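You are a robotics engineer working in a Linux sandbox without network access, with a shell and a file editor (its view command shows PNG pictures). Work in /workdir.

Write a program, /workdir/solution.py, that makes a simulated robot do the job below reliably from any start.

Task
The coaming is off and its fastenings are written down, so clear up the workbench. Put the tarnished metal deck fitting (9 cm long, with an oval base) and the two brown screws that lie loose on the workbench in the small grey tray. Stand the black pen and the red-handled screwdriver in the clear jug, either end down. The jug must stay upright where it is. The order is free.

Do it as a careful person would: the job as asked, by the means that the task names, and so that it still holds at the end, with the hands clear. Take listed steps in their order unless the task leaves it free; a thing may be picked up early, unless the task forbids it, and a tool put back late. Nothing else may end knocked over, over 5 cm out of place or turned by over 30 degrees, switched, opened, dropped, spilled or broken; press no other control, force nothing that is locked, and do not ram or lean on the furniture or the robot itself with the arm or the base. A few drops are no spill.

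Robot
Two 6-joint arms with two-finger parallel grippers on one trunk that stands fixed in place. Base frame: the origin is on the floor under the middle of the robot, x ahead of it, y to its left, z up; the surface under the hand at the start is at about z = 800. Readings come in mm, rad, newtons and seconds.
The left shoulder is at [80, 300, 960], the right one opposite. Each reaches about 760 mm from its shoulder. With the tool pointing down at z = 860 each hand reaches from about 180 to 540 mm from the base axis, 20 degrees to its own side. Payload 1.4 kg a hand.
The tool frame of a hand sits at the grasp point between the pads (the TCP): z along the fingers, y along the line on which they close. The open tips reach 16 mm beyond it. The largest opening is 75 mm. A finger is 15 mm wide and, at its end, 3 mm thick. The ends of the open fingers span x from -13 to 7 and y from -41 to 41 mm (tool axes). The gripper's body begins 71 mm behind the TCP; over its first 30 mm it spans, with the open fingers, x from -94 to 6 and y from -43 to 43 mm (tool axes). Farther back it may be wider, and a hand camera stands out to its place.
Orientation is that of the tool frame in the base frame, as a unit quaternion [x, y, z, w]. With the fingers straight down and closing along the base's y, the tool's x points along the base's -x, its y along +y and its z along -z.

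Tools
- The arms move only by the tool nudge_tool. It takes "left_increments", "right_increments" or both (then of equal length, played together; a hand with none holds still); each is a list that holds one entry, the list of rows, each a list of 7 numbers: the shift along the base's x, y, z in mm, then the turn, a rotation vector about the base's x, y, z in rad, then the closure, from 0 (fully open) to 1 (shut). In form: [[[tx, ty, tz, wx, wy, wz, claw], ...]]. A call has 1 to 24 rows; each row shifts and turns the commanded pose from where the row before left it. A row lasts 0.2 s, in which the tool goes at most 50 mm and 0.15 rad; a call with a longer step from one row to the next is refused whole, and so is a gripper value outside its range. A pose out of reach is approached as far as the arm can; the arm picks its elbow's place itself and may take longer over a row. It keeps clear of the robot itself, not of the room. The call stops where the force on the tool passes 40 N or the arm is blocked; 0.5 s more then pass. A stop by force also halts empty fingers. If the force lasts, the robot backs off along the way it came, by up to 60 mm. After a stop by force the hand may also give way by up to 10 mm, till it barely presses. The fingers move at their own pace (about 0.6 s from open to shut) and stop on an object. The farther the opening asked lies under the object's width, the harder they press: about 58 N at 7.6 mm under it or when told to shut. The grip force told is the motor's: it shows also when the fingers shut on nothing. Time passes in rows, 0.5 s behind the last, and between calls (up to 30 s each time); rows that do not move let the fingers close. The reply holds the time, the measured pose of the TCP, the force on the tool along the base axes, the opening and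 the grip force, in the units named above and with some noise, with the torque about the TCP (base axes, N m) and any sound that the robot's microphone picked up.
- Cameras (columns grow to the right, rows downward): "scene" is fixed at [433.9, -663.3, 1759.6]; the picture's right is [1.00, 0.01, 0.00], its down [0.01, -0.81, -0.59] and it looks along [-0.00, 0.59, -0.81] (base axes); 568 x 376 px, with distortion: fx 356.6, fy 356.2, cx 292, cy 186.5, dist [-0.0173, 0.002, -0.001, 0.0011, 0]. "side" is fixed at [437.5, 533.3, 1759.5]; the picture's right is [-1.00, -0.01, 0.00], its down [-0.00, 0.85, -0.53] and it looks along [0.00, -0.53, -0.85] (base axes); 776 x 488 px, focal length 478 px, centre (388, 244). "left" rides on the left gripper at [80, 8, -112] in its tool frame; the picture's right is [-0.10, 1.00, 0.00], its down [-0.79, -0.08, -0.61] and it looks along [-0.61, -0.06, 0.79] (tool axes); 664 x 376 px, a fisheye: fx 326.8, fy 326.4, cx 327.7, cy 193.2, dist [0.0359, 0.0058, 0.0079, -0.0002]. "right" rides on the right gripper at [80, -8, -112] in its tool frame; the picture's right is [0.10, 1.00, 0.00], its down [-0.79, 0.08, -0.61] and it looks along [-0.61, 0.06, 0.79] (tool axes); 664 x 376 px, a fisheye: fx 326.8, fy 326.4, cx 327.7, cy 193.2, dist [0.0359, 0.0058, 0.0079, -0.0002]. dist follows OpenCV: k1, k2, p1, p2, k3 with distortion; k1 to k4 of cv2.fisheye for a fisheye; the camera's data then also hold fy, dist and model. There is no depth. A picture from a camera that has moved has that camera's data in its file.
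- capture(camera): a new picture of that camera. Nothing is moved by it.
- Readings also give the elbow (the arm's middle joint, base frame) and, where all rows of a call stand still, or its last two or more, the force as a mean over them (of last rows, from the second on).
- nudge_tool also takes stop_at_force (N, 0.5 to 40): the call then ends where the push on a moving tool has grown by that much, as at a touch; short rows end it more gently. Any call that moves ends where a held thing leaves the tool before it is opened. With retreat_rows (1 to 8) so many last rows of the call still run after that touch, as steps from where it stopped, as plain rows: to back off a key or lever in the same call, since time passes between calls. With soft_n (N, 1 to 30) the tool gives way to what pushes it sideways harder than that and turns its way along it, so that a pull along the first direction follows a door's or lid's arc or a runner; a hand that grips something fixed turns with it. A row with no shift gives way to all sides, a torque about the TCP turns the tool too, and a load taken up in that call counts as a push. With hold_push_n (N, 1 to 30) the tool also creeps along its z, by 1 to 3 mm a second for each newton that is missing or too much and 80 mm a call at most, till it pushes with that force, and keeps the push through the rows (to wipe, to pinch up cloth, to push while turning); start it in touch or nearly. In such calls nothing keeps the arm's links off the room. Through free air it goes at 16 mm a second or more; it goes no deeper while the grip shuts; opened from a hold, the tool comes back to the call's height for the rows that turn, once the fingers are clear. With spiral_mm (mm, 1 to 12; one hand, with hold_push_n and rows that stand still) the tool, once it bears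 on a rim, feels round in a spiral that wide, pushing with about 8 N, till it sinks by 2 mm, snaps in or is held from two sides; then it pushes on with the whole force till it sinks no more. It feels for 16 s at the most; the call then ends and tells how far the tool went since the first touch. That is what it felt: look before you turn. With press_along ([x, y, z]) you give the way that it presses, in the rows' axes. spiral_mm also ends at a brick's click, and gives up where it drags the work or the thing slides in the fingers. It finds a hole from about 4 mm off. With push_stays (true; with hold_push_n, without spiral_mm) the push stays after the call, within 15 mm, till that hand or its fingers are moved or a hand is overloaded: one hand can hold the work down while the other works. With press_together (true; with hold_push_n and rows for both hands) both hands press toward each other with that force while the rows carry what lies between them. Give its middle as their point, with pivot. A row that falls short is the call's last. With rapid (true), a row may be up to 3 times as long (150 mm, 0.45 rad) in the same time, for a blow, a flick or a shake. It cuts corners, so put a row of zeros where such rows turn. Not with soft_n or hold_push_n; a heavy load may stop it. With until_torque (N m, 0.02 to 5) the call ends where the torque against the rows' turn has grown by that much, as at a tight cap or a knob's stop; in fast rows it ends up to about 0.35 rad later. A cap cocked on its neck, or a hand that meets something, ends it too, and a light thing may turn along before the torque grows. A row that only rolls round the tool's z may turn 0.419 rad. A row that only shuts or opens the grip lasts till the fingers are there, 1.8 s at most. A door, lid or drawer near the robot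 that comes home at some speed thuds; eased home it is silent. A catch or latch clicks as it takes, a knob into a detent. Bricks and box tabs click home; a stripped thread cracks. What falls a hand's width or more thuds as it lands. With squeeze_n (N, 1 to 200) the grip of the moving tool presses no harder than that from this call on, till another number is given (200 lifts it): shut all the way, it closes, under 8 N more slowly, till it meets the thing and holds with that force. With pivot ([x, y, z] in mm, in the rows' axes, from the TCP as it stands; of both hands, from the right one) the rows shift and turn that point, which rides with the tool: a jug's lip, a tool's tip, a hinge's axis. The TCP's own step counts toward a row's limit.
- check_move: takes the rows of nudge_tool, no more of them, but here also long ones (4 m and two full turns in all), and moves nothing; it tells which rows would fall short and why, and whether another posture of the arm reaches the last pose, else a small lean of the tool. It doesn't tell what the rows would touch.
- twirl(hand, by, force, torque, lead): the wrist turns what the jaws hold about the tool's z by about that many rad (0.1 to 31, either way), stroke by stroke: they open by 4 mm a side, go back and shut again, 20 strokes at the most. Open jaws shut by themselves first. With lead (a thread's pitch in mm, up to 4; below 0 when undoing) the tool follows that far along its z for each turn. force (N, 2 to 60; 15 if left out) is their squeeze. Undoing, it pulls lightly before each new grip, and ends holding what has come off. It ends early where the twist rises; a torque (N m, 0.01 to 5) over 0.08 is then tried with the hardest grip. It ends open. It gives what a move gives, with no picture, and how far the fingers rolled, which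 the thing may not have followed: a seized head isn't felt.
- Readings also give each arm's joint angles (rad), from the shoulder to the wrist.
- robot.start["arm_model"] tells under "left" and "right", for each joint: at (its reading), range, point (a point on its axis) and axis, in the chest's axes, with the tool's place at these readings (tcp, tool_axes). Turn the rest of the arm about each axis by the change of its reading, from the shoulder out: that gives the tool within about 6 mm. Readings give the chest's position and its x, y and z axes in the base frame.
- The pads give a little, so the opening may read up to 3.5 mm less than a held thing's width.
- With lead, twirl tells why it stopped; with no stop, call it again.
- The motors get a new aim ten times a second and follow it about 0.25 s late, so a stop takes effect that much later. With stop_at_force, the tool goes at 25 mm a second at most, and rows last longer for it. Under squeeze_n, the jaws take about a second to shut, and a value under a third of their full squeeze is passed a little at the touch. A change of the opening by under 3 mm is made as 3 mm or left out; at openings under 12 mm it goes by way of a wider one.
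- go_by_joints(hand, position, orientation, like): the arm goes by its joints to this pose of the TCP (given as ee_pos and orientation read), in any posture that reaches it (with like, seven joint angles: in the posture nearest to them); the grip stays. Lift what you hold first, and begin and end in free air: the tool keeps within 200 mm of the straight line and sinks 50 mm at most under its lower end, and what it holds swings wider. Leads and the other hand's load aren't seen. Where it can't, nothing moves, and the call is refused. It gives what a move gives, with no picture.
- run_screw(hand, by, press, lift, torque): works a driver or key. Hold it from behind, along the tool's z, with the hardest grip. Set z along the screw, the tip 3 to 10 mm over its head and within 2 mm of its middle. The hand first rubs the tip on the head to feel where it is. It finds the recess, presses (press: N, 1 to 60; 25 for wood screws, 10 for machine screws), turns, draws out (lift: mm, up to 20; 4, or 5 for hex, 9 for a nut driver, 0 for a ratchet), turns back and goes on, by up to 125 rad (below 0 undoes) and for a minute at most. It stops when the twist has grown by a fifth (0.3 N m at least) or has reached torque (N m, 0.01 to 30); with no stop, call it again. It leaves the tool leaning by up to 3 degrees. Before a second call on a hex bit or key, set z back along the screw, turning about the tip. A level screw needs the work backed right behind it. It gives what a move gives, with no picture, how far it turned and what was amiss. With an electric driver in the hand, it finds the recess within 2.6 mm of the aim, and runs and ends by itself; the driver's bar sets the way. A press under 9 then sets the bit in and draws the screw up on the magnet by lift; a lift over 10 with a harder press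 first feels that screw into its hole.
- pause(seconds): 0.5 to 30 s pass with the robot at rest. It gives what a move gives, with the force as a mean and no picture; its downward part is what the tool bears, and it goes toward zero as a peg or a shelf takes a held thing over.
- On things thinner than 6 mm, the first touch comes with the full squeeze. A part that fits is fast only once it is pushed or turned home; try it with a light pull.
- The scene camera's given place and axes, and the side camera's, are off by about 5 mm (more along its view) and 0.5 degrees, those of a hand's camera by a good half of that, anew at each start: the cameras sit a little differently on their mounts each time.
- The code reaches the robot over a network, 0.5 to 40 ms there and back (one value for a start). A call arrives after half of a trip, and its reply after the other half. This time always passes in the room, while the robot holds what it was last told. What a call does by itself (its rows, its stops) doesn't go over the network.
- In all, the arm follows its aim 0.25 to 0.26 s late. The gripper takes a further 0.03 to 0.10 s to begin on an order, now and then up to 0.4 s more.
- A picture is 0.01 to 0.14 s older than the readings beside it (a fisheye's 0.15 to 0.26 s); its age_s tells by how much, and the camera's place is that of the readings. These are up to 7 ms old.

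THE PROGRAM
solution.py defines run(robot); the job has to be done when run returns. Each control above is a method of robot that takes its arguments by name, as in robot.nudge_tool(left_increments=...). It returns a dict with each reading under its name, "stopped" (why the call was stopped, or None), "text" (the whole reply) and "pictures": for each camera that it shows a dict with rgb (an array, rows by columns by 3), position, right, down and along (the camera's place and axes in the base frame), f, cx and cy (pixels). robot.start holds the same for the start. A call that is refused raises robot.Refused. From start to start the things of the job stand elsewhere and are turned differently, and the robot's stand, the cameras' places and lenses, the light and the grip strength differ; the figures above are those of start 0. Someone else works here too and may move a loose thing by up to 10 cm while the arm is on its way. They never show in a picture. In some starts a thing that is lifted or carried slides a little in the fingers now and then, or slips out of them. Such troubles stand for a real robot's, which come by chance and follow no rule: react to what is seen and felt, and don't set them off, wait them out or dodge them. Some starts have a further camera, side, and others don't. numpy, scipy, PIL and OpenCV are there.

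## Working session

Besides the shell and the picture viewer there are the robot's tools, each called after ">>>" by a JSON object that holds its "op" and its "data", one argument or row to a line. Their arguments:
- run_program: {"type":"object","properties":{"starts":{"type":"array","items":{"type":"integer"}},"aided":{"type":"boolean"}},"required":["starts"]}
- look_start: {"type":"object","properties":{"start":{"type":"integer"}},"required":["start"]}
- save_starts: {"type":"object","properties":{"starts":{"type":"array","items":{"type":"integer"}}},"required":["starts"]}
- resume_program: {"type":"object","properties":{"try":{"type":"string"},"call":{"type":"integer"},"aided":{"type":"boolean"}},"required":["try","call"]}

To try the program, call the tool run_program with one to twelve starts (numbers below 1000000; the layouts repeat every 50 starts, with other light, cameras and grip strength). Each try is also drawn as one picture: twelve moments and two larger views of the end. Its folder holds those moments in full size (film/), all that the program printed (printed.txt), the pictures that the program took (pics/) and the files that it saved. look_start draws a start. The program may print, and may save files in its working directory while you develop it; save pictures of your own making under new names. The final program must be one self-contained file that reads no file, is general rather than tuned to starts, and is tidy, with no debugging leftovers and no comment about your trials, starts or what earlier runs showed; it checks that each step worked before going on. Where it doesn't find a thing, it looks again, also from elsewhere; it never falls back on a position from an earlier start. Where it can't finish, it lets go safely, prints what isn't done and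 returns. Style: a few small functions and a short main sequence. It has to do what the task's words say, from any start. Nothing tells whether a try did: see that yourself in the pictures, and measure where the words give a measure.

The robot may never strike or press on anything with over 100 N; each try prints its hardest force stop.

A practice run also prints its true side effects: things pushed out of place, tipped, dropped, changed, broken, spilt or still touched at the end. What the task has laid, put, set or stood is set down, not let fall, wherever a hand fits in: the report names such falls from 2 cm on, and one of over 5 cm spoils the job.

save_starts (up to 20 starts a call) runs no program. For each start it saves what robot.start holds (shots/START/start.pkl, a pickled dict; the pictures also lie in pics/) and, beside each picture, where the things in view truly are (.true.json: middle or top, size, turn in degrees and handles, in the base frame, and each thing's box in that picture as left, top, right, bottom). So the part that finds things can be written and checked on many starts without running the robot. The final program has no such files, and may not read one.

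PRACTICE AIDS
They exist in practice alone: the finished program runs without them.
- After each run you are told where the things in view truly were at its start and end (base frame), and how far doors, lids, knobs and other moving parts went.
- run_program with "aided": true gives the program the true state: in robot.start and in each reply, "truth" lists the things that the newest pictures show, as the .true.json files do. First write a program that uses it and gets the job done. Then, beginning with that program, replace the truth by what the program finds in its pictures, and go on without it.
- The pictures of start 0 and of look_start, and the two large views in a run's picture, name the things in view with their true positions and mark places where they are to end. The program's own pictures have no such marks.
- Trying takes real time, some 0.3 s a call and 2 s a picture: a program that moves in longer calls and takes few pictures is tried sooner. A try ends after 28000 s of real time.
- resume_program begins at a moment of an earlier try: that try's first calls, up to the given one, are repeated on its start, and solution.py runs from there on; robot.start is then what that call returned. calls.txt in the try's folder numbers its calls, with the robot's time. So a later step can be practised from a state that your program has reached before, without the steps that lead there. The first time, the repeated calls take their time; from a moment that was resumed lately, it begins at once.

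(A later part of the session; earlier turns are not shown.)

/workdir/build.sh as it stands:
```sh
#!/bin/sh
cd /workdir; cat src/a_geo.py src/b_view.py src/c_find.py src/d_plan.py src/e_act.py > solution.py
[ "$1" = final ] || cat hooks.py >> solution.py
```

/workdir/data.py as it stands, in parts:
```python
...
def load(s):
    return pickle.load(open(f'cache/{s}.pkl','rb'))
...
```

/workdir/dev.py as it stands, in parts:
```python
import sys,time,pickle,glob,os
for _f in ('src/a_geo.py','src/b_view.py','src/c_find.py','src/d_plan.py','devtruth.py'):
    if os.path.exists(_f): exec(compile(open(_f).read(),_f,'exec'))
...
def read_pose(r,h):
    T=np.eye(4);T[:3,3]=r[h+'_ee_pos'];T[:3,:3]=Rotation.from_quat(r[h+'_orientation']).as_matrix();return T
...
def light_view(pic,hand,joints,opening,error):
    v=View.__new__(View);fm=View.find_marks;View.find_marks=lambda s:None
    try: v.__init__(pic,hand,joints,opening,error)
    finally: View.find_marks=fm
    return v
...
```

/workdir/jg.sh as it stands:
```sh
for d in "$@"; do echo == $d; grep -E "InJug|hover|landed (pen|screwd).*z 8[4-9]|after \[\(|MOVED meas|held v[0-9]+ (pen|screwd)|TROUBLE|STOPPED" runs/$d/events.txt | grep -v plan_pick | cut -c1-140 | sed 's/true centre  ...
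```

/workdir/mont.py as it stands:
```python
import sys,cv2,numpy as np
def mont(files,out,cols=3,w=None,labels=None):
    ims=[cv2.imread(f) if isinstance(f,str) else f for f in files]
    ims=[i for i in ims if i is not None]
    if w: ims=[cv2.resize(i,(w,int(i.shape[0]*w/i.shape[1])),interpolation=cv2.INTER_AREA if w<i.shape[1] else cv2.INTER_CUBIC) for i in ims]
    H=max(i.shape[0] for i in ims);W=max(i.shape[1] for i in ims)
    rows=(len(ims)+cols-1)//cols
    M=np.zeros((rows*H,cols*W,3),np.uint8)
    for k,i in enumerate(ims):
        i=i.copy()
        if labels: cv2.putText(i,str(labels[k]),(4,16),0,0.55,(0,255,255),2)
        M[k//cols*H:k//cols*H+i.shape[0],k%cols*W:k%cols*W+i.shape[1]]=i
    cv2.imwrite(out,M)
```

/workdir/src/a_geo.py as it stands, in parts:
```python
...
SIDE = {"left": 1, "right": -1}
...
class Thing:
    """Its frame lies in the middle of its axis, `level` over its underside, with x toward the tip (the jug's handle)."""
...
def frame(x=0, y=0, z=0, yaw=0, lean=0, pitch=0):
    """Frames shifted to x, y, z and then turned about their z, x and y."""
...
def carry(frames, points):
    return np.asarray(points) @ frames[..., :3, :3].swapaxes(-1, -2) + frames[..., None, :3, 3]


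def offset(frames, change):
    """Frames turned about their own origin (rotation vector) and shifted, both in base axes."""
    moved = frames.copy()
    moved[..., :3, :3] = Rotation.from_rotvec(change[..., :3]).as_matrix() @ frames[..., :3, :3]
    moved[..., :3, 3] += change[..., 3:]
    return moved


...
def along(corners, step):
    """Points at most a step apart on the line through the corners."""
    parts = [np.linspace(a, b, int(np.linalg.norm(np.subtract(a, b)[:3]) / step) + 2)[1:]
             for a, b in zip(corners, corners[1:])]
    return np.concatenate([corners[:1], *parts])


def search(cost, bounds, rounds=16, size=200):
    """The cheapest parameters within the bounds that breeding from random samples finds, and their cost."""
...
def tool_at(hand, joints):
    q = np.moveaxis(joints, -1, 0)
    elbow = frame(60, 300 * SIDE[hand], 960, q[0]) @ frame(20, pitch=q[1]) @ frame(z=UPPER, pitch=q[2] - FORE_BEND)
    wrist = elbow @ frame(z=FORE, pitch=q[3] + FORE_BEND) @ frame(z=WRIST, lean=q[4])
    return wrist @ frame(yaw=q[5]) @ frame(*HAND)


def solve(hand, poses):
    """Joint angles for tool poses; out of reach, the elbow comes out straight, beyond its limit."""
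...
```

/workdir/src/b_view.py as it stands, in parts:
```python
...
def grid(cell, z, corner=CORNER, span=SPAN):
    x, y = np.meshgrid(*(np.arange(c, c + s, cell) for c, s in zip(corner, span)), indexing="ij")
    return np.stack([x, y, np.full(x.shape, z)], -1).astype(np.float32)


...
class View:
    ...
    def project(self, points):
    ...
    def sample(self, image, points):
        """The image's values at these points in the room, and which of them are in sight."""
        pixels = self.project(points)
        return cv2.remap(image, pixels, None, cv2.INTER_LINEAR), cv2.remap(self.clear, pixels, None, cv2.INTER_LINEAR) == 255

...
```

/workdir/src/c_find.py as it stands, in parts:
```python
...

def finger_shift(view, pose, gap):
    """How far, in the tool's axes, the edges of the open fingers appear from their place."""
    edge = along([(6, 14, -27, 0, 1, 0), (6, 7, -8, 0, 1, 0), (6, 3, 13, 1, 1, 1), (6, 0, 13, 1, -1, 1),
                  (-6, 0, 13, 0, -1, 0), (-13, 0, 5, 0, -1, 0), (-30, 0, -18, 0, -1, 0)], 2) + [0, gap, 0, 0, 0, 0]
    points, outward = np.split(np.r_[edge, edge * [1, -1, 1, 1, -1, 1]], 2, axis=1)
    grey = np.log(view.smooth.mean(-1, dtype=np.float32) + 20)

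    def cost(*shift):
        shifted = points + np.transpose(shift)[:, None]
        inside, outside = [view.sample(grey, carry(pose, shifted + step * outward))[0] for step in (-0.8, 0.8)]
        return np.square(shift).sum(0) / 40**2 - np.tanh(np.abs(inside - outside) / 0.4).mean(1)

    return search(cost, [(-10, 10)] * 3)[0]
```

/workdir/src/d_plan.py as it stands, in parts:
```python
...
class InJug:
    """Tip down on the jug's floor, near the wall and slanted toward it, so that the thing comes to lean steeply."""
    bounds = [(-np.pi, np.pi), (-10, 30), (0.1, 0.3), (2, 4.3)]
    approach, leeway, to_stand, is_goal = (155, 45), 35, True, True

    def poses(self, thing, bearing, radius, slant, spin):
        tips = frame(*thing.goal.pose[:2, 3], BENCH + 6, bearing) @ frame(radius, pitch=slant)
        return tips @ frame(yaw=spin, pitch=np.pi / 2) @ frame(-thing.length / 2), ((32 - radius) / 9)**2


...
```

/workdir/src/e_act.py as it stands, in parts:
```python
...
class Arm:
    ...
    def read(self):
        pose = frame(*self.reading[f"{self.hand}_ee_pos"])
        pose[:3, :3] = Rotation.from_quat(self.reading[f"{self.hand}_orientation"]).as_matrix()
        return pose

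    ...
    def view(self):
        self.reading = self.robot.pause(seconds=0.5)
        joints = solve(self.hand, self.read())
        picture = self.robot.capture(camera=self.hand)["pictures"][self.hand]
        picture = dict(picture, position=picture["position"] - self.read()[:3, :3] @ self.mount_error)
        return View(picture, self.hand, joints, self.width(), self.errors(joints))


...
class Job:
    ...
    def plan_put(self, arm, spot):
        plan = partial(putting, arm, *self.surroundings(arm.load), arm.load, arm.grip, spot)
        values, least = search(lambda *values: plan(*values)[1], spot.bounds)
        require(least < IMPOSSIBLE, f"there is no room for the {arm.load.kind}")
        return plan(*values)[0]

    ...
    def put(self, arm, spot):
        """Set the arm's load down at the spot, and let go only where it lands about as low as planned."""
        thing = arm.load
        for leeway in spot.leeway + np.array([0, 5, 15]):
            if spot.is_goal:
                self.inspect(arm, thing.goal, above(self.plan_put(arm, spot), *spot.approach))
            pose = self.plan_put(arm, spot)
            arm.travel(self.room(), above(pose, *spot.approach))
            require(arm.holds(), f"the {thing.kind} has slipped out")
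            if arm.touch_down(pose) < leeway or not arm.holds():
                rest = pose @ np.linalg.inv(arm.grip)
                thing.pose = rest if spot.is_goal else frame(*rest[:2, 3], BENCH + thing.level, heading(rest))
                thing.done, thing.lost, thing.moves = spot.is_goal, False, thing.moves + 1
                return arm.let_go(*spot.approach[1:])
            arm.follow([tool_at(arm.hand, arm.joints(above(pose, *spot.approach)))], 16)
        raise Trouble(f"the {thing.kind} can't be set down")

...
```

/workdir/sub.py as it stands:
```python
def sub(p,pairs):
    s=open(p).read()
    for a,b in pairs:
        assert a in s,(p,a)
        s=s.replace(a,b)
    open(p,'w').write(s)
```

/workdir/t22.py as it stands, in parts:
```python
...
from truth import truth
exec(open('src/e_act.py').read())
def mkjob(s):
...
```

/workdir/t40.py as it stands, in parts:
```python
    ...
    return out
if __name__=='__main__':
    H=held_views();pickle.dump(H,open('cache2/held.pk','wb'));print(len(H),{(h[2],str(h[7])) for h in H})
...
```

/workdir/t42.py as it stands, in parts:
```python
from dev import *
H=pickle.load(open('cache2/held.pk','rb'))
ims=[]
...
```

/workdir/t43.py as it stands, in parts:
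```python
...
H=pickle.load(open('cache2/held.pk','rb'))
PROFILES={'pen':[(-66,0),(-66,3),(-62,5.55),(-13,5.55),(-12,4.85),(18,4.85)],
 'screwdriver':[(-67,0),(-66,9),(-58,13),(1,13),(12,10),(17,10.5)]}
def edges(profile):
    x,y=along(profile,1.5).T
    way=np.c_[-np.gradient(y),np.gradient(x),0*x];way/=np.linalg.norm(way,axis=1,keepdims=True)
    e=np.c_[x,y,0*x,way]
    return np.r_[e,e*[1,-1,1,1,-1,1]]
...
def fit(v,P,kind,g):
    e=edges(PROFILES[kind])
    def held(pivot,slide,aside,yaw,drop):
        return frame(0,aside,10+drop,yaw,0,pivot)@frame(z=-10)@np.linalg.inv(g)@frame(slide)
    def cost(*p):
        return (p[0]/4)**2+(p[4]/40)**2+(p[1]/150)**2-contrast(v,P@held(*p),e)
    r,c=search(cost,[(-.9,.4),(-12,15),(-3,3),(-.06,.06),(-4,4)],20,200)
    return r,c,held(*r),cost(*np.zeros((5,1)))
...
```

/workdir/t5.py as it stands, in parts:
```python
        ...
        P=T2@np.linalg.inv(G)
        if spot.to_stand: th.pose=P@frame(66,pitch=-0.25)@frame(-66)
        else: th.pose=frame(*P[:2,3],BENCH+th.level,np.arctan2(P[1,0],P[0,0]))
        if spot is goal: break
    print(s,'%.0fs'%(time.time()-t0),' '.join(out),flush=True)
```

```bash
cd /workdir; export OMP_NUM_THREADS=1 OPENBLAS_NUM_THREADS=1; cat > t44.py <<'E'
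from dev import *
from t43 import *
print({(h[2],str(h[7])) for h in H})
ims=[]
for n in map(int,sys.argv[1:]):
    d,i,k,g,pic,a,c,_=H[n]
    v=light_view(pic,*a,np.zeros(6));P=tool_at(*a[:2])
    r,co,T,c0=fit(v,P,k,g)
    im=np.uint8(255*(pic['rgb'][...,::-1]/255)**.7)
    im=cv2.resize(im,None,fx=2,fy=2,interpolation=cv2.INTER_CUBIC)
    for p in v.project(carry(P@T,edges(PROFILES[k])[::2,:3])): cv2.circle(im,tuple(int(x) for x in (p+.5)*2),1,(0,255,0),-1)
    ims.append(im[:640,500:800])
cv2.imwrite('v/a.png',np.hstack(ims))
E
python3 t44.py 30 49 40 19; grep -n -E "pen" runs/021_start72/events.txt | cut -c1-170; grep -n -E "pen" runs/015_start15/events.txt | cut -c1-170
```

```text
{('pen', '[132.0, 14.0, 11.0]'), ('screwdriver', '[133.0, 26.0, 26.0]')}
8:  44.4 find pen v2 1.01 (386,-382|27) off(-7,-1,0) z806 
12:  44.4 plan_pick screw left (384,-20,817|h-35 t31 l-1) open 48 InTray [4.2, 24.7, 15.2, 15.2]
14:  78.1 plan_pick screw left (383,-20,817|h-35 t28 l2) open 49 InTray [4.0, 15.1]
32: 114.6 plan_pick screw left (312,51,816|h28 t3 l-1) open 49 InTray [6.5, 14.2]
34: 120.5 plan_pick screw left (311,51,817|h28 t10 l-3) open 48 InTray [7.0, 14.2]
55: 163.8 plan_pick fitting left (561,123,819|h-61 t19 l5) open 74 InTray [10.3, 15.0]
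57: 175.1 plan_pick fitting left (563,128,817|h-69 t24 l1) open 72 InTray [10.3, 15.1]
76: 213.0 plan_pick pen right (338,-410,818|h-144 t-22 l-11) open 30 InJug [11.9, 16.3]
77: 225.0 find pen v20 1.46 (388,-386|29) off(-5,-5,2) z806 reg 1.2deg 6.8mm
78: 225.0 plan_pick pen right (341,-415,818|h-143 t-21 l-8) open 33 InJug [9.3, 16.3]
85: 251.5    MOVED black pen [424.  60. 915.] by 455
86: 251.5   held v21 pen w 10.8 true centre in planned frame [ 0. 10. -9.]
89: 256.8    MOVED black pen [ 525.  -43. 1027.] by 183
92: 263.6    MOVED black pen [570. -30. 870.] by 164
93: 263.6   landed pen true-est [  9.   1. -12.] z 870.0 tilt 87
96: 266.8    MOVED black pen [570. -35. 870.] by 5
97: 266.8   after [('ck pen', 88, 870.0)]
98: 266.8 plan_pick screwdriver right (336,-177,818|h-28 t-23 l-3) open 62 InJug [9.6, 16.2]
100: 274.4 plan_pick screwdriver right (337,-180,818|h-26 t-23 l4) open 64 InJug [9.2, 16.2]
119: 316.4    MOVED black pen [529. -32. 853.] by 44
120: 316.4   after [('driver', 84, 852.0), ('ck pen', 115, 853.0)]
124: 355.4 find pen v24 0.53 (572,412|-9) done 
8:  44.9 find pen v2 1.42 (569,-309|-88) off(0,-1,1) z806 
12:  44.9 plan_pick screw left (366,-10,817|h-113 t6 l-1) open 49 InTray [3.0, 5.7, 14.2, 14.2]
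14:  82.0 plan_pick screw left (365,-10,816|h-120 t2 l2) open 50 InTray [2.9, 14.2]
31: 115.7 plan_pick screw left (278,148,817|h72 t-6 l5) open 45 InTray [6.5, 14.6]
33: 123.9 plan_pick screw left (279,153,818|h-99 t20 l-5) open 42 InTray [8.0, 14.5]
51: 170.5 plan_pick fitting left (594,168,820|h88 t5 l-12) open 73 InTray [16.0, 17.7]
53: 180.0 plan_pick fitting left (594,167,820|h-77 t25 l8) open 74 InTray [13.0, 18.2]
70: 220.2 plan_pick pen right (565,-253,818|h100 t-11 l-7) open 50 InJug [10.5, 16.8]
71: 231.6 find pen v20 1.60 (570,-309|-88) off(1,-1,1) z806 reg 0.7deg 2.0mm
72: 231.6 plan_pick pen right (566,-252,818|h100 t-12 l-7) open 47 InJug [10.5, 16.8]
79: 254.5    MOVED black pen [371. -65. 925.] by 335
80: 254.5   held v21 pen w 12.7 true centre in planned frame [2. 1. 0.]
83: 259.1    MOVED black pen [ 520.  -69. 1046.] by 192
86: 267.1    MOVED black pen [563. -47. 869.] by 183
87: 267.1   landed pen true-est [-2. -4.  2.] z 869.0 tilt 82
90: 270.1    MOVED black pen [563. -41. 869.] by 6
91: 270.1   after [('ck pen', 78, 869.0)]
92: 270.1 plan_pick screwdriver right (400,-255,816|h8 t1 l-0) open 62 OnBench [3818.1, 16.2]
94: 278.0 plan_pick screwdriver right (403,-255,816|h10 t2 l1) open 66 OnBench [3826.8, 16.2]
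106: 308.6   after [('ck pen', 78, 869.0)]
107: 308.6 plan_pick screwdriver right (366,-256,818|h-100 t-24 l-2) open 63 InJug [10.2, 30.2]
109: 319.4 plan_pick screwdriver right (364,-256,818|h-101 t-22 l2) open 57 InJug [10.2, 30.4]
128: 358.4   after [('driver', 83, 870.0), ('ck pen', 78, 869.0)]
132: 396.3 find pen v25 0.33 (578,360|-5) done 
```

View /workdir/v/a.png

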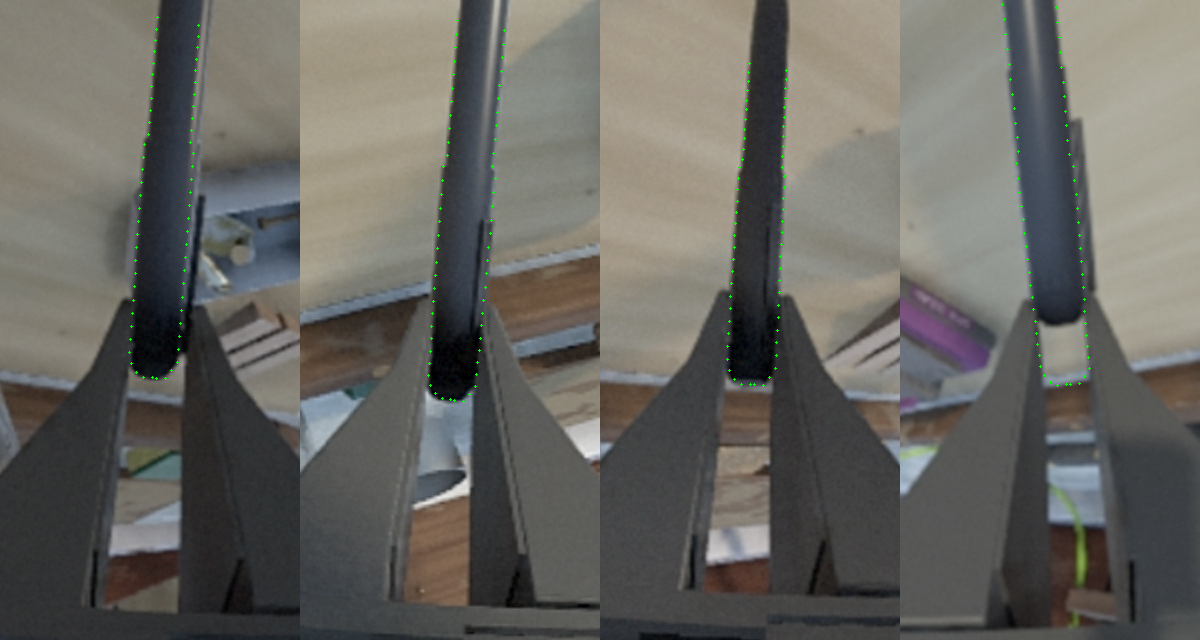

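```bash
cd /workdir; export OMP_NUM_THREADS=1 OPENBLAS_NUM_THREADS=1; cat > t43.py <<'E'
from dev import *
H=pickle.load(open('cache2/held.pk','rb'))
PROFILES={'pen':[(-46,5.65),(-13,5.65),(-12,5),(18,5)],
 'screwdriver':[(-48,13.2),(1,13.2),(12,10.2),(17,10.7)]}
def edges(profile):
    x,y=along(profile,1.5).T
    e=np.c_[x,y,0*x,0*x,1+0*x,0*x]
    end=[(-67,y,0,-1,0,0) for y in np.linspace(0,y[0]/2,5)]
    e=np.r_[e,end]
    return np.r_[e,e*[1,-1,1,1,-1,1]]
ST,SC,TH,PP=[float(os.environ.get(k,d)) for k,d in (('ST',.4),('SC',.5),('TH',4),('PP',4))]
def fit(v,P,kind,g):
    e=edges(PROFILES[kind]);shades=np.log(v.smooth+np.float32(40))
    def held(pivot,slide,aside,yaw,thin):
        return frame(0,aside,10,yaw,0,pivot)@frame(z=-10)@np.linalg.inv(g)@frame(slide)
    def cost(*p):
        F=P@held(*p)
        inside,outside=[v.sample(shades,carry(F,e[:,:3]+(s+p[4][:,None,None])*e[:,3:]))[0] for s in (-ST,ST)]
        return (p[0]/PP)**2+(p[4]/TH)**2+(p[1]/150)**2-np.tanh(np.linalg.norm(inside-outside,axis=-1)/SC).mean(1)
    r,c=search(cost,[(-.9,.4),(-12,18),(-3,3),(-.06,.06),(-.9,.6)],24,200)
    return r,c,held(*r),cost(*np.zeros((5,1)))
if __name__=='__main__':
  for kind in PROFILES:
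    o=[]
    for n,(d,i,k,g,pic,a,c,_) in enumerate(H):
      if k!=kind: continue
      v=light_view(pic,*a,np.zeros(6));P=tool_at(*a[:2])
      r,co,T,c0=fit(v,P,k,g);r2,co2,_,_=fit(v,P,k,g)
      o.append('%d:%.0f/%.0f(%.0f,%.1f)'%(n,np.degrees(r[0]),np.degrees(r2[0]),r[1],r[4]))
    print(*o)
E
for a in "TH=4" "TH=20" "TH=20 SC=1" "TH=20 SC=.25" ; do echo $a; env $a python3 t43.py; done
```

```text
TH=4
0:-4/1(-3,0.2) 6:-3/1(-4,0.0) 8:-8/-8(1,0.2) 10:-0/-1(2,0.0) 13:-1/-1(0,0.2) 15:-5/-9(2,0.2) 17:-1/-1(-1,0.2) 19:5/4(-1,-0.1) 20:3/4(-3,0.0) 22:-3/-2(-7,0.3) 24:1/0(-1,-0.0) 26:1/-2(2,0.1) 28:-10/-10(3,-0.6) 30:-13/-18(2,-0.3) 32:-4/-2(2,0.2) 34:-12/-7(-1,0.3) 36:8/8(-1,-0.1) 38:-1/3(-1,0.1) 40:-20/-20(2,-0.2) 43:-8/-5(-5,0.2) 45:1/-0(3,0.1) 47:6/5(1,-0.3) 49:1/4(-1,0.1) 51:-1/-2(3,0.0)
1:1/-2(2,0.1) 2:-1/-0(2,0.3) 3:-0/-1(2,0.2) 4:-0/-0(2,0.2) 5:-1/-1(2,0.3) 7:-2/-2(0,0.1) 9:-2/-2(5,0.1) 11:19/12(-3,-0.0) 12:-5/-4(-1,0.2) 14:-3/-3(3,0.1) 16:-2/-1(4,0.1) 18:-0/-1(-1,0.3) 21:-3/-5(0,0.2) 23:9/8(2,0.4) 25:4/-0(-1,-0.0) 27:-2/-3(1,0.0) 29:-2/-1(0,0.3) 31:-1/-1(3,0.2) 33:5/5(2,0.0) 35:-2/-3(-1,0.2) 37:-2/-1(3,0.4) 39:-4/-4(-1,0.1) 41:-2/-2(3,0.3) 42:-2/-3(3,0.3) 44:-0/-0(2,0.2) 46:-1/-1(-1,0.2) 48:-3/-3(2,0.0) 50:-1/-2(2,0.1) 52:-1/-1(3,0.1)
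TH=20
0:1/-4(-4,0.1) 6:-4/2(-4,-0.0) 8:-11/-9(2,0.3) 10:-1/-1(2,0.1) 13:1/-11(-0,0.1) 15:-13/-11(3,0.4) 17:-5/-3(-1,0.4) 19:16/22(-3,-0.4) 20:-4/1(-3,-0.9) 22:-2/-1(-7,0.3) 24:-2/3(-1,0.1) 26:1/-4(2,0.1) 28:-5/-7(2,-0.9) 30:-10/-10(2,-0.4) 32:-4/-2(2,0.2) 34:-10/-10(-1,0.3) 36:7/4(-1,-0.1) 38:6/6(-2,-0.1) 40:-17/-16(1,-0.4) 43:-10/-7(-5,0.2) 45:-5/-5(4,0.3) 47:6/13(0,-0.4) 49:16/9(-5,-0.5) 51:2/-2(3,-0.0)
1:-3/-3(3,0.3) 2:-1/-1(2,0.3) 3:-2/-1(2,0.3) 4:-2/-2(2,0.3) 5:-2/-2(3,0.4) 7:-3/-4(0,0.2) 9:-3/-2(6,0.3) 11:20/16(-3,-0.0) 12:-4/-4(-1,0.2) 14:-3/-3(3,0.2) 16:0/-1(4,-0.1) 18:-1/-1(-1,0.4) 21:-5/-5(0,0.3) 23:6/6(2,0.6) 25:-1/1(-0,0.2) 27:-2/-3(1,0.1) 29:-2/-3(0,0.4) 31:-1/-1(3,0.2) 33:0/1(2,0.3) 35:-4/-6(-1,0.5) 37:-2/-2(3,0.5) 39:-4/-3(-1,0.2) 41:-3/-3(3,0.4) 42:-3/-3(3,0.4) 44:-2/-2(2,0.4) 46:-2/-4(-1,0.3) 48:-2/-3(2,-0.0) 50:-3/-2(2,0.3) 52:-1/-1(3,0.2)
TH=20 SC=1
0:-0/-1(-4,0.2) 6:-4/1(-4,0.2) 8:-4/-10(1,0.2) 10:2/-1(2,-0.0) 13:-5/-9(1,0.3) 15:9/-9(0,-0.4) 17:-6/-3(-1,0.4) 19:16/22(-3,-0.4) 20:-2/-2(-3,-0.9) 22:-5/-5(-7,0.4) 24:4/3(-2,-0.1) 26:-2/-6(2,0.2) 28:-2/-1(2,-0.9) 30:-15/-17(2,-0.3) 32:-2/-4(1,0.1) 34:9/11(-4,-0.4) 36:7/7(-1,-0.2) 38:-0/5(-1,0.1) 40:-16/-17(1,-0.4) 43:-11/-11(-5,0.3) 45:-6/-1(4,0.4) 47:11/9(-0,-0.4) 49:4/10(-2,-0.2) 51:1/23(3,-0.0)
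1:-2/-3(2,0.3) 2:-0/-3(2,0.2) 3:-0/-1(2,0.2) 4:-1/-1(2,0.3) 5:-1/-1(2,0.2) 7:-3/-2(0,0.2) 9:-2/-2(6,0.3) 11:13/13(-0,0.6) 12:-5/-5(-1,0.3) 14:-4/-2(3,0.2) 16:0/-1(4,-0.1) 18:-1/-2(-1,0.5) 21:-4/-4(0,0.2) 23:6/6(2,0.6) 25:2/2(-1,0.0) 27:-3/-2(1,0.2) 29:-2/-3(0,0.3) 31:-1/-1(3,0.2) 33:-1/4(2,0.4) 35:-4/-3(-1,0.4) 37:-2/-2(3,0.5) 39:-4/-3(-1,0.1) 41:-4/-3(3,0.6) 42:-3/-3(3,0.4) 44:-2/-0(2,0.5) 46:-2/-3(-1,0.3) 48:-2/-3(2,-0.0) 50:-1/-2(2,0.1) 52:-1/-0(3,0.1)
TH=20 SC=.25
0:-4/5(-4,0.2) 6:-10/-6(-2,0.0) 8:-9/-12(1,0.2) 10:-5/-1(3,0.2) 13:-11/-10(1,0.3) 15:-16/-11(3,0.5) 17:-4/0(-1,0.1) 19:22/22(-5,-0.5) 20:3/4(-3,0.0) 22:1/-4(-8,0.1) 24:-2/-0(-1,0.1) 26:-5/5(2,0.2) 28:-4/-7(2,-0.9) 30:-10/-15(2,-0.4) 32:-2/-2(1,0.2) 34:-2/-11(-2,0.0) 36:2/1(-1,-0.1) 38:-3/-5(-1,0.1) 40:-10/-10(1,-0.5) 43:2/-9(-7,0.0) 45:0/-4(3,0.1) 47:5/8(1,-0.4) 49:-7/7(-0,0.3) 51:-6/-8(4,0.2)
1:-5/-4(3,0.5) 2:-1/-0(2,0.2) 3:-5/-2(2,0.6) 4:-2/-1(2,0.4) 5:-5/-5(3,0.6) 7:-1/-2(-0,-0.0) 9:-2/-5(6,0.3) 11:23/23(-12,-0.8) 12:-4/-4(-1,0.2) 14:-4/-4(3,0.2) 16:-4/-4(4,0.3) 18:0/-1(-1,0.4) 21:-5/-7(0,0.3) 23:5/4(2,0.6) 25:-0/-1(-1,0.2) 27:-3/-3(1,0.1) 29:-4/-5(0,0.5) 31:-1/-4(3,0.1) 33:-3/-6(5,0.4) 35:-6/-6(-1,0.6) 37:-5/-5(3,0.6) 39:-5/-5(-1,0.3) 41:-3/-2(3,0.4) 42:-2/-3(3,0.3) 44:-1/-1(2,0.3) 46:-4/-4(-0,0.4) 48:-2/-2(2,-0.0) 50:-6/-6(2,0.6) 52:-4/-3(3,0.3)
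```

```bash
cd /workdir; export OMP_NUM_THREADS=1 OPENBLAS_NUM_THREADS=1; cat > t45.py <<'E'
from dev import *
H=pickle.load(open('cache2/held.pk','rb'))
for n in (30,40,28,20,47):
    d,i,k,g,pic,a,c,_=H[n]
    v=light_view(pic,*a,np.zeros(6));P=tool_at(*a[:2])@np.linalg.inv(g)
    im=v.sample(np.float32(pic['rgb']),carry(P,grid(.5,0,(0,-9),(12,20))))[0].mean(0)
    print(n);print(im.T.round().astype(int))
E
python3 t45.py
```

```text
30
[[ 99  99 100  99  99  99  99  98  98  97  96  92  77  84 102  77  41  31  28  26  25  23  22  21  20  20  19  19  18  18  18  20  42  83 102 103 102 102 103 103]
 [ 94  94  94  93  93  93  93  92  92  92  92  91  77  82  98  74  42  34  32  31  29  27  26  24  23  22  21  20  19  18  17  20  41  79  98  98  97  97  98  99]
 [ 81  81  81  80  80  80  80  79  79  78  81  85  76  80  94  73  45  40  40  39  37  35  33  30  29  27  24  23  21  20  19  19  36  71  86  86  85  85  86  86]]
40
[[134 134 134 135 134 134 135 135 136 136 136 137 129  91  47  25  20  19  20  20  20  20  20  20  21  22  22  23  26  38  78 123 139 138 137 137 137 137 137 137]
 [123 122 122 122 122 123 123 123 124 124 125 126 119  85  44  24  21  20  21  20  20  20  20  20  21  21  22  22  24  36  73 115 128 127 126 126 126 126 126 126]
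 [103 103 103 104 103 104 104 104 105 106 106 108 105  76  41  26  25  25  25  24  24  24  23  23  23  23  22  22  23  31  64 101 111 109 109 109 108 108 108 108]]
28
[[118 119 120 120 120 120 121 120 119 119 120 112 114 169 190 140  74  49  44  41  39  36  34  32  31  30  29  29  29  28  30  43  80 123 135 134 133 134 135 135]
 [118 119 120 120 119 120 121 119 118 118 120 113 114 166 187 137  74  51  47  44  41  39  36  34  33  31  29  29  28  27  28  40  77 120 132 131 129 130 131 132]
 [106 106 107 107 106 107 107 106 105 106 111 108 108 156 176 129  71  53  51  49  47  44  42  39  36  34  32  31  29  27  26  35  67 106 116 115 114 115 115 115]]
20
[[105 105 106 106 106 106 107 108 109 106  86  55  38  42  62 102 133 114  74  48  38  34  32  31  30  28  27  26  24  25  35  68 105 117 118 118 118 118 118 118]
 [ 99  99  99  99  99 100 100 101 101 100  82  53  38  41  59  96 126 108  71  47  40  37  35  34  32  31  29  27  26  26  34  63  98 108 107 107 107 107 108 108]
 [ 86  86  86  86  86  86  87  87  89  89  76  52  40  42  57  89 116 100  68  49  44  43  42  41  39  37  35  33  31  30  35  59  86  92  90  90  90  90  91  91]]
47
[[112 112 112 112 112 112 112 111 111 108  90  59  37  31  37  53  92 137 150 122  76  46  35  31  30  29  27  26  26  26  35  65  98 112 112 111 111 112 112 113]
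 [ 97  97  97  98  97  97  97  97  97  95  81  55  35  31  36  50  86 129 142 115  72  45  36  33  32  30  28  28  26  25  33  59  88  99  99  97  96  97  97  98]
 [ 78  78  79  79  79  79  79  78  79  80  70  51  36  33  37  48  79 118 129 105  67  45  39  37  36  35  33  32  31  29  33  54  76  83  81  79  79  79  80  81]]
```

```bash
cd /workdir; export OMP_NUM_THREADS=1 OPENBLAS_NUM_THREADS=1
cp src/c_find.py cache2/c_find_old.py
python3 - <<'E'
s=open('src/c_find.py').read()
i=s.index('def finger_shift')
s=s[:i]+'''def crispness(view, frames, edge):
    """For each frame, the contrast across an edge (points, each with a small step outward) and its mirror image."""
    points, outward = np.split(np.r_[edge, edge * [1, -1, 1, 1, -1, 1]], 2, axis=1)
    inside, outside = [view.sample(view.smooth, carry(frames, side))[0] for side in (points - outward, points + outward)]
    return np.tanh(np.linalg.norm(np.log((inside + 20.0) / (outside + 20.0)), axis=-1) / 0.7).mean(1)


def finger_shift(view, pose, gap):
    """How far, in the tool's axes, the edges of the open fingers appear from their place."""
    edge = along([(6, 14, -27, 0, 1, 0), (6, 7, -8, 0, 1, 0), (6, 3, 13, 1, 1, 1), (6, 0, 13, 1, -1, 1),
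                  (-6, 0, 13, 0, -1, 0), (-13, 0, 5, 0, -1, 0), (-30, 0, -18, 0, -1, 0)], 2)
    edge = edge * [1, 1, 1, 0.8, 0.8, 0.8] + [0, gap, 0, 0, 0, 0]
    return search(lambda *shift: np.square(shift).sum(0) / 40**2 - crispness(view, pose @ frame(*shift), edge),
                  [(-10, 10)] * 3)[0]


def seen_grip(view, thing, grip):
    """The grip on a thing held by its blunt end. If that has sagged in the fingers, its outline looks narrower."""
    x, y = along({"pen": [(-66, 0), (-66, 3), (-62, 5.7), (-13, 5.7), (-12, 5.1), (18, 5.1)],
                  "screwdriver": [(-67, 0), (-66, 9), (-58, 13.3), (1, 13.3), (12, 10.3), (17, 10.8)]}[thing.kind], 1.5).T
    edge = np.c_[x, y, 0 * x, -np.gradient(y) / 4, np.gradient(x) / 4, 0 * x]

    def held(sag, slide=0, aside=0, yaw=0):
        return frame(0, aside, 10, yaw, 0, -sag) @ frame(z=-10) @ np.linalg.inv(grip) @ frame(slide)

    def cost(*values):
        return (values[0] / 4)**2 - crispness(view, tool_at(view.hand, view.joints) @ held(*values), edge)

    sag = search(cost, [(-0.2, 1.1), (-10, 15), (-3, 3), (-0.06, 0.06)])[0][0]
    return np.linalg.inv(held(max(sag - 0.12, 0)))  # a gleam on the outline can feign some sag
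'''
open('src/c_find.py','w').write(s)
E
cat > t46.py <<'E'
from dev import *
H=pickle.load(open('cache2/held.pk','rb'))
_s=search;last=[]
def search(*a,**k):
    r=_s(*a,**k);last.append(r);return r
for kind in ('pen','screwdriver'):
    o=[]
    for n,(d,i,k,g,pic,a,c,_) in enumerate(H):
      if k!=kind: continue
      v=light_view(pic,*a,np.zeros(6));t=time.time()
      for _ in 0,1: seen_grip(v,Thing(k,0,0,0),g)
      o.append('%d:%.0f/%.0f(%.0f)'%(n,np.degrees(last[-1][0][0]),np.degrees(last[-2][0][0]),last[-1][0][1]))
    print(*o,time.time()-t)
new=finger_shift
exec(open('cache2/c_find_old.py').read())
D=[]
for s in range(24):
    S=pickle.load(open(f'shots/{s}/start.pkl','rb'))
    for h in SIDE:
        P0=read_pose(S,h);v=light_view(S['pictures'][h],h,solve(h,P0),0,np.zeros(6))
        D.append(new(v,P0,S[h+'_gripper_width']/2)-finger_shift(v,P0,S[h+'_gripper_width']/2))
print(np.mean(D,0),np.std(D,0),np.abs(D).max(0))
E
python3 t46.py
```

```text
Traceback (most recent call last):
  File "/workdir/t46.py", line 12, in <module>
    o.append('%d:%.0f/%.0f(%.0f)'%(n,np.degrees(last[-1][0][0]),np.degrees(last[-2][0][0]),last[-1][0][1]))
                                                ~~~~^^^^
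IndexError: list index out of range
```

```bash
cd /workdir; export OMP_NUM_THREADS=1 OPENBLAS_NUM_THREADS=1; sed -i 's/^from dev import \*/exec(open("dev.py").read())/' t46.py; python3 t46.py
```

```text
0:-3/-3(-5) 6:5/4(-5) 8:3/4(-0) 10:2/4(1) 13:-1/1(-1) 15:3/1(1) 17:-3/-3(-3) 19:7/7(13) 20:2/2(-3) 22:-6/-6(-10) 24:1/2(-2) 26:-0/1(1) 28:7/7(2) 30:-4/-4(-0) 32:1/-0(0) 34:3/3(-3) 36:1/3(-1) 38:2/1(-2) 40:28/28(1) 43:6/4(-7) 45:-2/-2(2) 47:4/4(1) 49:-2/-2(-2) 51:4/4(3) 0.2273409366607666
1:-0/-0(2) 2:-1/-1(2) 3:-0/-1(2) 4:-0/-0(2) 5:-1/-0(2) 7:2/2(-0) 9:1/1(5) 11:-11/-11(2) 12:3/3(-1) 14:3/3(2) 16:2/2(4) 18:-2/-2(-2) 21:3/3(-0) 23:-11/-11(2) 25:-0/-1(-1) 27:3/3(1) 29:-1/-0(-0) 31:1/0(2) 33:-1/-1(4) 35:0/0(-2) 37:-2/-2(2) 39:4/4(-1) 41:1/1(3) 42:0/0(2) 44:-0/-1(1) 46:0/0(-1) 48:4/4(2) 50:1/1(1) 52:1/2(3) 0.30799078941345215
[ 0.04 -0.02 -0.11] [0.18 0.12 0.45] [1.2  0.83 3.12]
```

```bash
cd /workdir; python3 - <<'E'
from sub import sub
sub('src/c_find.py',[("""    def cost(*values):
        return (values[0] / 4)**2 - crispness(view, tool_at(view.hand, view.joints) @ held(*values), edge)

    sag = search(cost, [(-0.2, 1.1), (-10, 15), (-3, 3), (-0.06, 0.06)])[0][0]
""","""    pose = offset(tool_at(view.hand, view.joints), view.error)
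    sag = search(lambda *values: (values[0] / 4)**2 - crispness(view, pose @ held(*values), edge),
                 [(-0.2, 1.1), (-10, 15), (-3, 3), (-0.06, 0.06)])[0][0]
""")])
sub('src/e_act.py',[("""            pose = self.plan_put(arm, spot)
            arm.travel""","""            if spot.to_stand:
                arm.grip = seen_grip(self.views[-1], thing, arm.grip)
            pose = self.plan_put(arm, spot)
            arm.travel""")])
E
sh jg.sh 015_start11 015_start15 015_start16 015_start17 015_start20 015_start21 021_start17 021_start68 021_start69 021_start72 021_start73 | grep -v -E "held|plan_put|TROUBLE" | cut -c8-100; cat t36.py
```

```text
start11
  hover est-plan 5 true foot over rim 40.0 true-est [-4.  3. -1.]
  landed pen true-est [-3. -0. -1.] z 870.0 tilt 86
  after [('ck pen', 46, 852.0)]
  after [('ck pen', 46, 852.0)]
  hover est-plan -2 true foot over rim 44.0 true-est [-13.   0.  11.]
  landed screwdriver true-est [-12.   6.  12.] z 888.0 tilt 86
  after [('driver', 76, 856.0), ('ck pen', 47, 853.0)]
start15
  hover est-plan -3 true foot over rim 35.0 true-est [-3.  0.  2.]
  landed pen true-est [-2. -4.  2.] z 869.0 tilt 82
  after [('ck pen', 78, 869.0)]
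  after [('ck pen', 78, 869.0)]
  hover est-plan -1 true foot over rim 30.0 true-est [-1.  2. -4.]
  landed screwdriver true-est [-2. -0. -4.] z 870.0 tilt 86
  after [('driver', 83, 870.0), ('ck pen', 78, 869.0)]
start16
  hover est-plan 3 true foot over rim 34.0 true-est [ 2.  2. -5.]
  landed pen true-est [ 3. -2. -5.] z 870.0 tilt 86
  after [('ck pen', 133, 848.0)]
  hover est-plan -5 true foot over rim 23.0 true-est [ 0. -2. -7.]
  landed screwdriver true-est [-2. -2. -7.] z 870.0 tilt 84
  after [('driver', 82, 870.0), ('ck pen', 133, 848.0)]
start17
  hover est-plan 3 true foot over rim 25.0 true-est [  9.  -1. -15.]
  landed pen true-est [ 10.  -4. -14.] z 870.0 tilt 87
  after [('ck pen', 63, 846.0)]
  hover est-plan -10 true foot over rim 14.0 true-est [  7.  -5. -12.]
  landed screwdriver true-est [  7.  -4. -12.] z 870.0 tilt 85
  after [('driver', 84, 870.0), ('ck pen', 62, 846.0)]
start20
  hover est-plan 11 true foot over rim 37.0 true-est [  3.  -4. -11.]
  landed pen true-est [  5.  -2. -10.] z 870.0 tilt 86
  after [('ck pen', 84, 870.0)]
  after [('ck pen', 84, 870.0)]
  hover est-plan -5 true foot over rim 17.0 true-est [  1.  -5. -13.]
   MOVED measuring jug [624.  14. 873.] by 5
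  landed screwdriver true-est [  1.  -4. -15.] z 870.0 tilt 86
  after [('driver', 82, 870.0), ('ck pen', 86, 870.0)]
start21
  hover est-plan 1 true foot over rim 29.0 true-est [ 3. -1. -9.]
  landed pen true-est [ 3. -7. -8.] z 870.0 tilt 87
  after [('ck pen', 72, 850.0)]
  hover est-plan -1 true foot over rim 27.0 true-est [ 1. -2. -7.]
  landed screwdriver true-est [ 2. -9. -9.] z 870.0 tilt 84
  after [('driver', 79, 869.0), ('ck pen', 73, 850.0)]
start17
  hover est-plan 5 true foot over rim 31.0 true-est [  8.  -1. -11.]
  landed pen true-est [  9.  -2. -11.] z 870.0 tilt 87
   MOVED measuring jug [596. -54. 872.] by 4
  after [('ck pen', 115, 849.0)]
  hover est-plan -7 true foot over rim 9.0 true-est [  7.   1. -19.]
  landed screwdriver true-est [ 10.  -2. -19.] z 870.0 tilt 84
  after [('driver', 84, 870.0), ('ck pen', 112, 849.0)]
start68
  hover est-plan 7 true foot over rim 35.0 true-est [ 1.  0. -8.]
  landed pen true-est [ 2. -1. -8.] z 870.0 tilt 85
  after [('ck pen', 81, 869.0)]
  after [('ck pen', 81, 869.0)]
  hover est-plan -6 true foot over rim 24.0 true-est [-1. -0. -5.]
  landed screwdriver true-est [ 1. -3. -5.] z 870.0 tilt 85
  after [('driver', 80, 870.0), ('ck pen', 82, 869.0)]
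start69
  hover est-plan 5 true foot over rim 43.0 true-est [-4.  1.  1.]
  landed pen true-est [-2. -0.  3.] z 870.0 tilt 85
  after [('ck pen', 80, 869.0)]
  after [('ck pen', 80, 869.0)]
  hover est-plan -1 true foot over rim 33.0 true-est [-5.  2. -1.]
  landed screwdriver true-est [-3.  1. -4.] z 870.0 tilt 92
  after [('driver', 98, 870.0), ('ck pen', 80, 869.0)]
start72
  hover est-plan -7 true foot over rim 16.0 true-est [  9.   2. -14.]
  landed pen true-est [  9.   1. -12.] z 870.0 tilt 87
  after [('ck pen', 88, 870.0)]
  hover est-plan -4 true foot over rim 19.0 true-est [ 13.  -5. -13.]
  landed screwdriver true-est [ 13.  -3. -13.] z 870.0 tilt 92
  after [('driver', 84, 852.0), ('ck pen', 115, 853.0)]
start73
  hover est-plan 3 true foot over rim 41.0 true-est [-2.  1.  3.]
  landed pen true-est [-2.  2.  4.] z 870.0 tilt 87
   MOVED measuring jug [ 590. -102.  872.] by 5
  after [('ck pen', 118, 848.0)]
  hover est-plan -5 true foot over rim 32.0 true-est [-11.   2.   2.]
  landed screwdriver true-est [-12.   5.   2.] z 870.0 tilt 85
  after [('driver', 77, 869.0), ('ck pen', 118, 848.0)]
exec(open('t22.py').read().split("if __name__")[0])
for s in (0,4,5,9,11,17,20,21,29,30):
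    job=mkjob(s);out=[]
    for th in job.loose[3:]:
        sur=job.surroundings(th)
        for arm in job.arms:
            if arm is not job.nearest_arm(th.goal) and abs(th.goal.pose[1,3])>150: continue
            g=picking(arm,sur[0],th,th.pose,12-th.length/2,1,-.42,0,0,50)[1]
            f=partial(putting,arm,*sur,th,g,InJug());v,c=search(lambda *v:f(*v)[1],InJug.bounds);P=f(*v)[0]
            out.append('%s %4.0f r%.0f s%.2f sp%4.0f t%s cl%.0f sl%.2f'%(arm.hand[0],c,v[1],v[2],np.degrees(v[3]),tf(P).split(' t')[1][:-1],sur[0].clearance(hand_balls(P,arm.joints(P),th.width+10)),min(slack(arm.joints(P)),slack(arm.joints(above(P,155,45))))))
    print(s,th.goal.pose[:2,3].round(),round(np.degrees(heading(th.goal.pose))),' | '.join(out))
```

```bash
cd /workdir; export OMP_NUM_THREADS=1 OPENBLAS_NUM_THREADS=1; python3 t36.py; python3 - <<'E'
from sub import sub
sub('src/d_plan.py',[("""    \"\"\"Tip down on the jug's floor, near the wall and slanted toward it, so that the thing comes to lean steeply.\"\"\"
    bounds = [(-np.pi, np.pi), (-10, 30), (0.1, 0.3), (2, 4.3)]""","""    \"\"\"Tip down on the jug's floor and slanted toward the nearest wall, so that the thing comes to lean steeply.\"\"\"
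    bounds = [(-np.pi, np.pi), (-10, 22), (0.1, 0.3), (2, 4.3)]"""),
("""        return tips @ frame(yaw=spin, pitch=np.pi / 2) @ frame(-thing.length / 2), ((32 - radius) / 9)**2
""","""        cost = ((0.7 * thing.width - radius) / 5)**2 + ((0.26 - slant) / 0.06)**2
        return tips @ frame(yaw=spin, pitch=np.pi / 2) @ frame(-thing.length / 2), cost
""")])
E
./build.sh; python3 t36.py
```

```text
0 [611. -23.] 96 l   11 r9 s0.10 sp 181 t60 l0 cl10 sl0.17 | r    2 r22 s0.10 sp 179 t60 l-0 cl14 sl0.30 | l   18 r10 s0.10 sp 208 t61 l3 cl4 sl0.16 | r    6 r15 s0.10 sp 178 t60 l-0 cl10 sl0.28
4 [625. -50.] 0 l   32 r-5 s0.10 sp 145 t61 l-3 cl3 sl0.10 | r    2 r22 s0.10 sp 177 t60 l-0 cl14 sl0.29 | l 1033 r-7 s0.10 sp 122 t63 l-5 cl3 sl0.21 | r    6 r14 s0.10 sp 180 t60 l-0 cl12 sl0.27
5 [575.   0.] 0 l    2 r22 s0.10 sp 180 t60 l0 cl14 sl0.48 | r    2 r22 s0.10 sp 179 t60 l-0 cl14 sl0.48 | l    6 r15 s0.10 sp 181 t60 l0 cl11 sl0.41 | r    6 r15 s0.10 sp 181 t60 l0 cl11 sl0.32
9 [581.   3.] -98 l    2 r21 s0.10 sp 180 t60 l0 cl15 sl0.46 | r    2 r22 s0.10 sp 179 t60 l-0 cl14 sl0.44 | l    6 r16 s0.10 sp 181 t60 l0 cl10 sl0.41 | r    6 r15 s0.10 sp 180 t60 l-0 cl12 sl0.32
11 [610.  20.] 80 l    2 r23 s0.10 sp 177 t60 l-0 cl14 sl0.29 | r   10 r14 s0.10 sp 197 t60 l2 cl9 sl0.18 | l    6 r14 s0.10 sp 180 t60 l-0 cl12 sl0.30 | r   15 r5 s0.10 sp 184 t60 l0 cl10 sl0.15
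17 [575. -50.] 0 l    3 r21 s0.10 sp 180 t60 l-0 cl15 sl0.24 | r    2 r22 s0.10 sp 179 t60 l-0 cl14 sl0.48 | l    7 r13 s0.10 sp 181 t60 l0 cl12 sl0.23 | r    6 r16 s0.10 sp 178 t60 l-0 cl10 sl0.64
20 [629.  -0.] 106 l   14 r6 s0.10 sp 180 t60 l0 cl10 sl0.15 | r   14 r7 s0.10 sp 181 t60 l0 cl10 sl0.15 | l   21 r6 s0.10 sp 145 t61 l-3 cl3 sl0.16 | r   21 r7 s0.10 sp 150 t61 l-3 cl3 sl0.15
21 [630. -74.] 81 l 1081 r9 s0.10 sp 246 t64 l5 cl2 sl0.06 | r    2 r23 s0.10 sp 181 t60 l0 cl14 sl0.34 | l 2219 r-10 s0.10 sp 216 t61 l3 cl3 sl-0.29 | r    6 r16 s0.10 sp 179 t60 l-0 cl10 sl0.32
29 [ 650. -182.] 98 r    2 r23 s0.10 sp 180 t60 l0 cl14 sl0.42 | r    6 r17 s0.10 sp 179 t60 l-0 cl10 sl0.39
30 [ 625. -150.] 0 l 3117 r-9 s0.10 sp 153 t61 l-3 cl4 sl-0.53 | r    2 r22 s0.10 sp 180 t60 l0 cl14 sl0.54 | l 3238 r-10 s0.10 sp 145 t61 l-3 cl3 sl-0.57 | r    6 r14 s0.10 sp 179 t60 l-0 cl12 sl0.60
0 [611. -23.] 96 l   11 r6 s0.10 sp 178 t60 l-0 cl10 sl0.22 | r    5 r7 s0.14 sp 180 t58 l0 cl13 sl0.24 | l   22 r10 s0.10 sp 208 t61 l3 cl4 sl0.16 | r   10 r14 s0.11 sp 179 t60 l-0 cl11 sl0.26
4 [625. -50.] 0 l   28 r-4 s0.10 sp 143 t61 l-3 cl3 sl0.12 | r    6 r7 s0.14 sp 180 t58 l0 cl13 sl0.25 | l 1050 r-9 s0.10 sp 118 t63 l-5 cl3 sl0.26 | r   10 r14 s0.10 sp 179 t60 l-0 cl12 sl0.27
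5 [575.   0.] 0 l    2 r7 s0.18 sp 181 t56 l0 cl17 sl0.27 | r    2 r8 s0.18 sp 180 t56 l0 cl17 sl0.26 | l    9 r11 s0.13 sp 181 t59 l0 cl11 sl0.32 | r    9 r11 s0.15 sp 178 t57 l-0 cl10 sl0.30
9 [581.   3.] -98 l    3 r7 s0.17 sp 180 t56 l-0 cl16 sl0.26 | r    3 r8 s0.17 sp 180 t56 l0 cl16 sl0.25 | l    9 r12 s0.14 sp 180 t58 l0 cl10 sl0.30 | r    9 r12 s0.14 sp 178 t58 l-0 cl10 sl0.29
11 [610.  20.] 80 l    6 r8 s0.14 sp 179 t58 l-0 cl13 sl0.24 | r   10 r7 s0.10 sp 182 t60 l0 cl10 sl0.23 | l    9 r13 s0.11 sp 178 t60 l-0 cl11 sl0.27 | r   19 r7 s0.10 sp 180 t60 l0 cl10 sl0.11
17 [575. -50.] 0 l    7 r7 s0.13 sp 180 t59 l0 cl12 sl0.24 | r    1 r6 s0.22 sp 178 t54 l-1 cl16 sl0.33 | l   11 r13 s0.10 sp 179 t60 l-0 cl12 sl0.24 | r    9 r13 s0.13 sp 179 t58 l-0 cl10 sl0.54
20 [629.  -0.] 106 l   13 r5 s0.10 sp 182 t60 l0 cl10 sl0.17 | r   13 r5 s0.10 sp 182 t60 l0 cl10 sl0.18 | l   25 r8 s0.10 sp 151 t61 l-3 cl3 sl0.13 | r   25 r9 s0.10 sp 214 t61 l3 cl3 sl0.12
21 [630. -74.] 81 l 1081 r8 s0.10 sp 246 t64 l5 cl2 sl0.07 | r    5 r8 s0.14 sp 178 t58 l-0 cl14 sl0.25 | l 2220 r-10 s0.10 sp 216 t61 l3 cl3 sl-0.29 | r    9 r13 s0.11 sp 179 t60 l-0 cl12 sl0.28
29 [ 650. -182.] 98 r    3 r7 s0.17 sp 179 t56 l-0 cl16 sl0.27 | r    9 r13 s0.13 sp 179 t58 l-0 cl10 sl0.27
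30 [ 625. -150.] 0 l 3088 r-7 s0.10 sp 146 t61 l-3 cl3 sl-0.53 | r    1 r7 s0.20 sp 181 t55 l0 cl16 sl0.28 | l 3240 r-10 s0.10 sp 144 t61 l-3 cl3 sl-0.56 | r    9 r11 s0.14 sp 180 t58 l0 cl10 sl0.46
```

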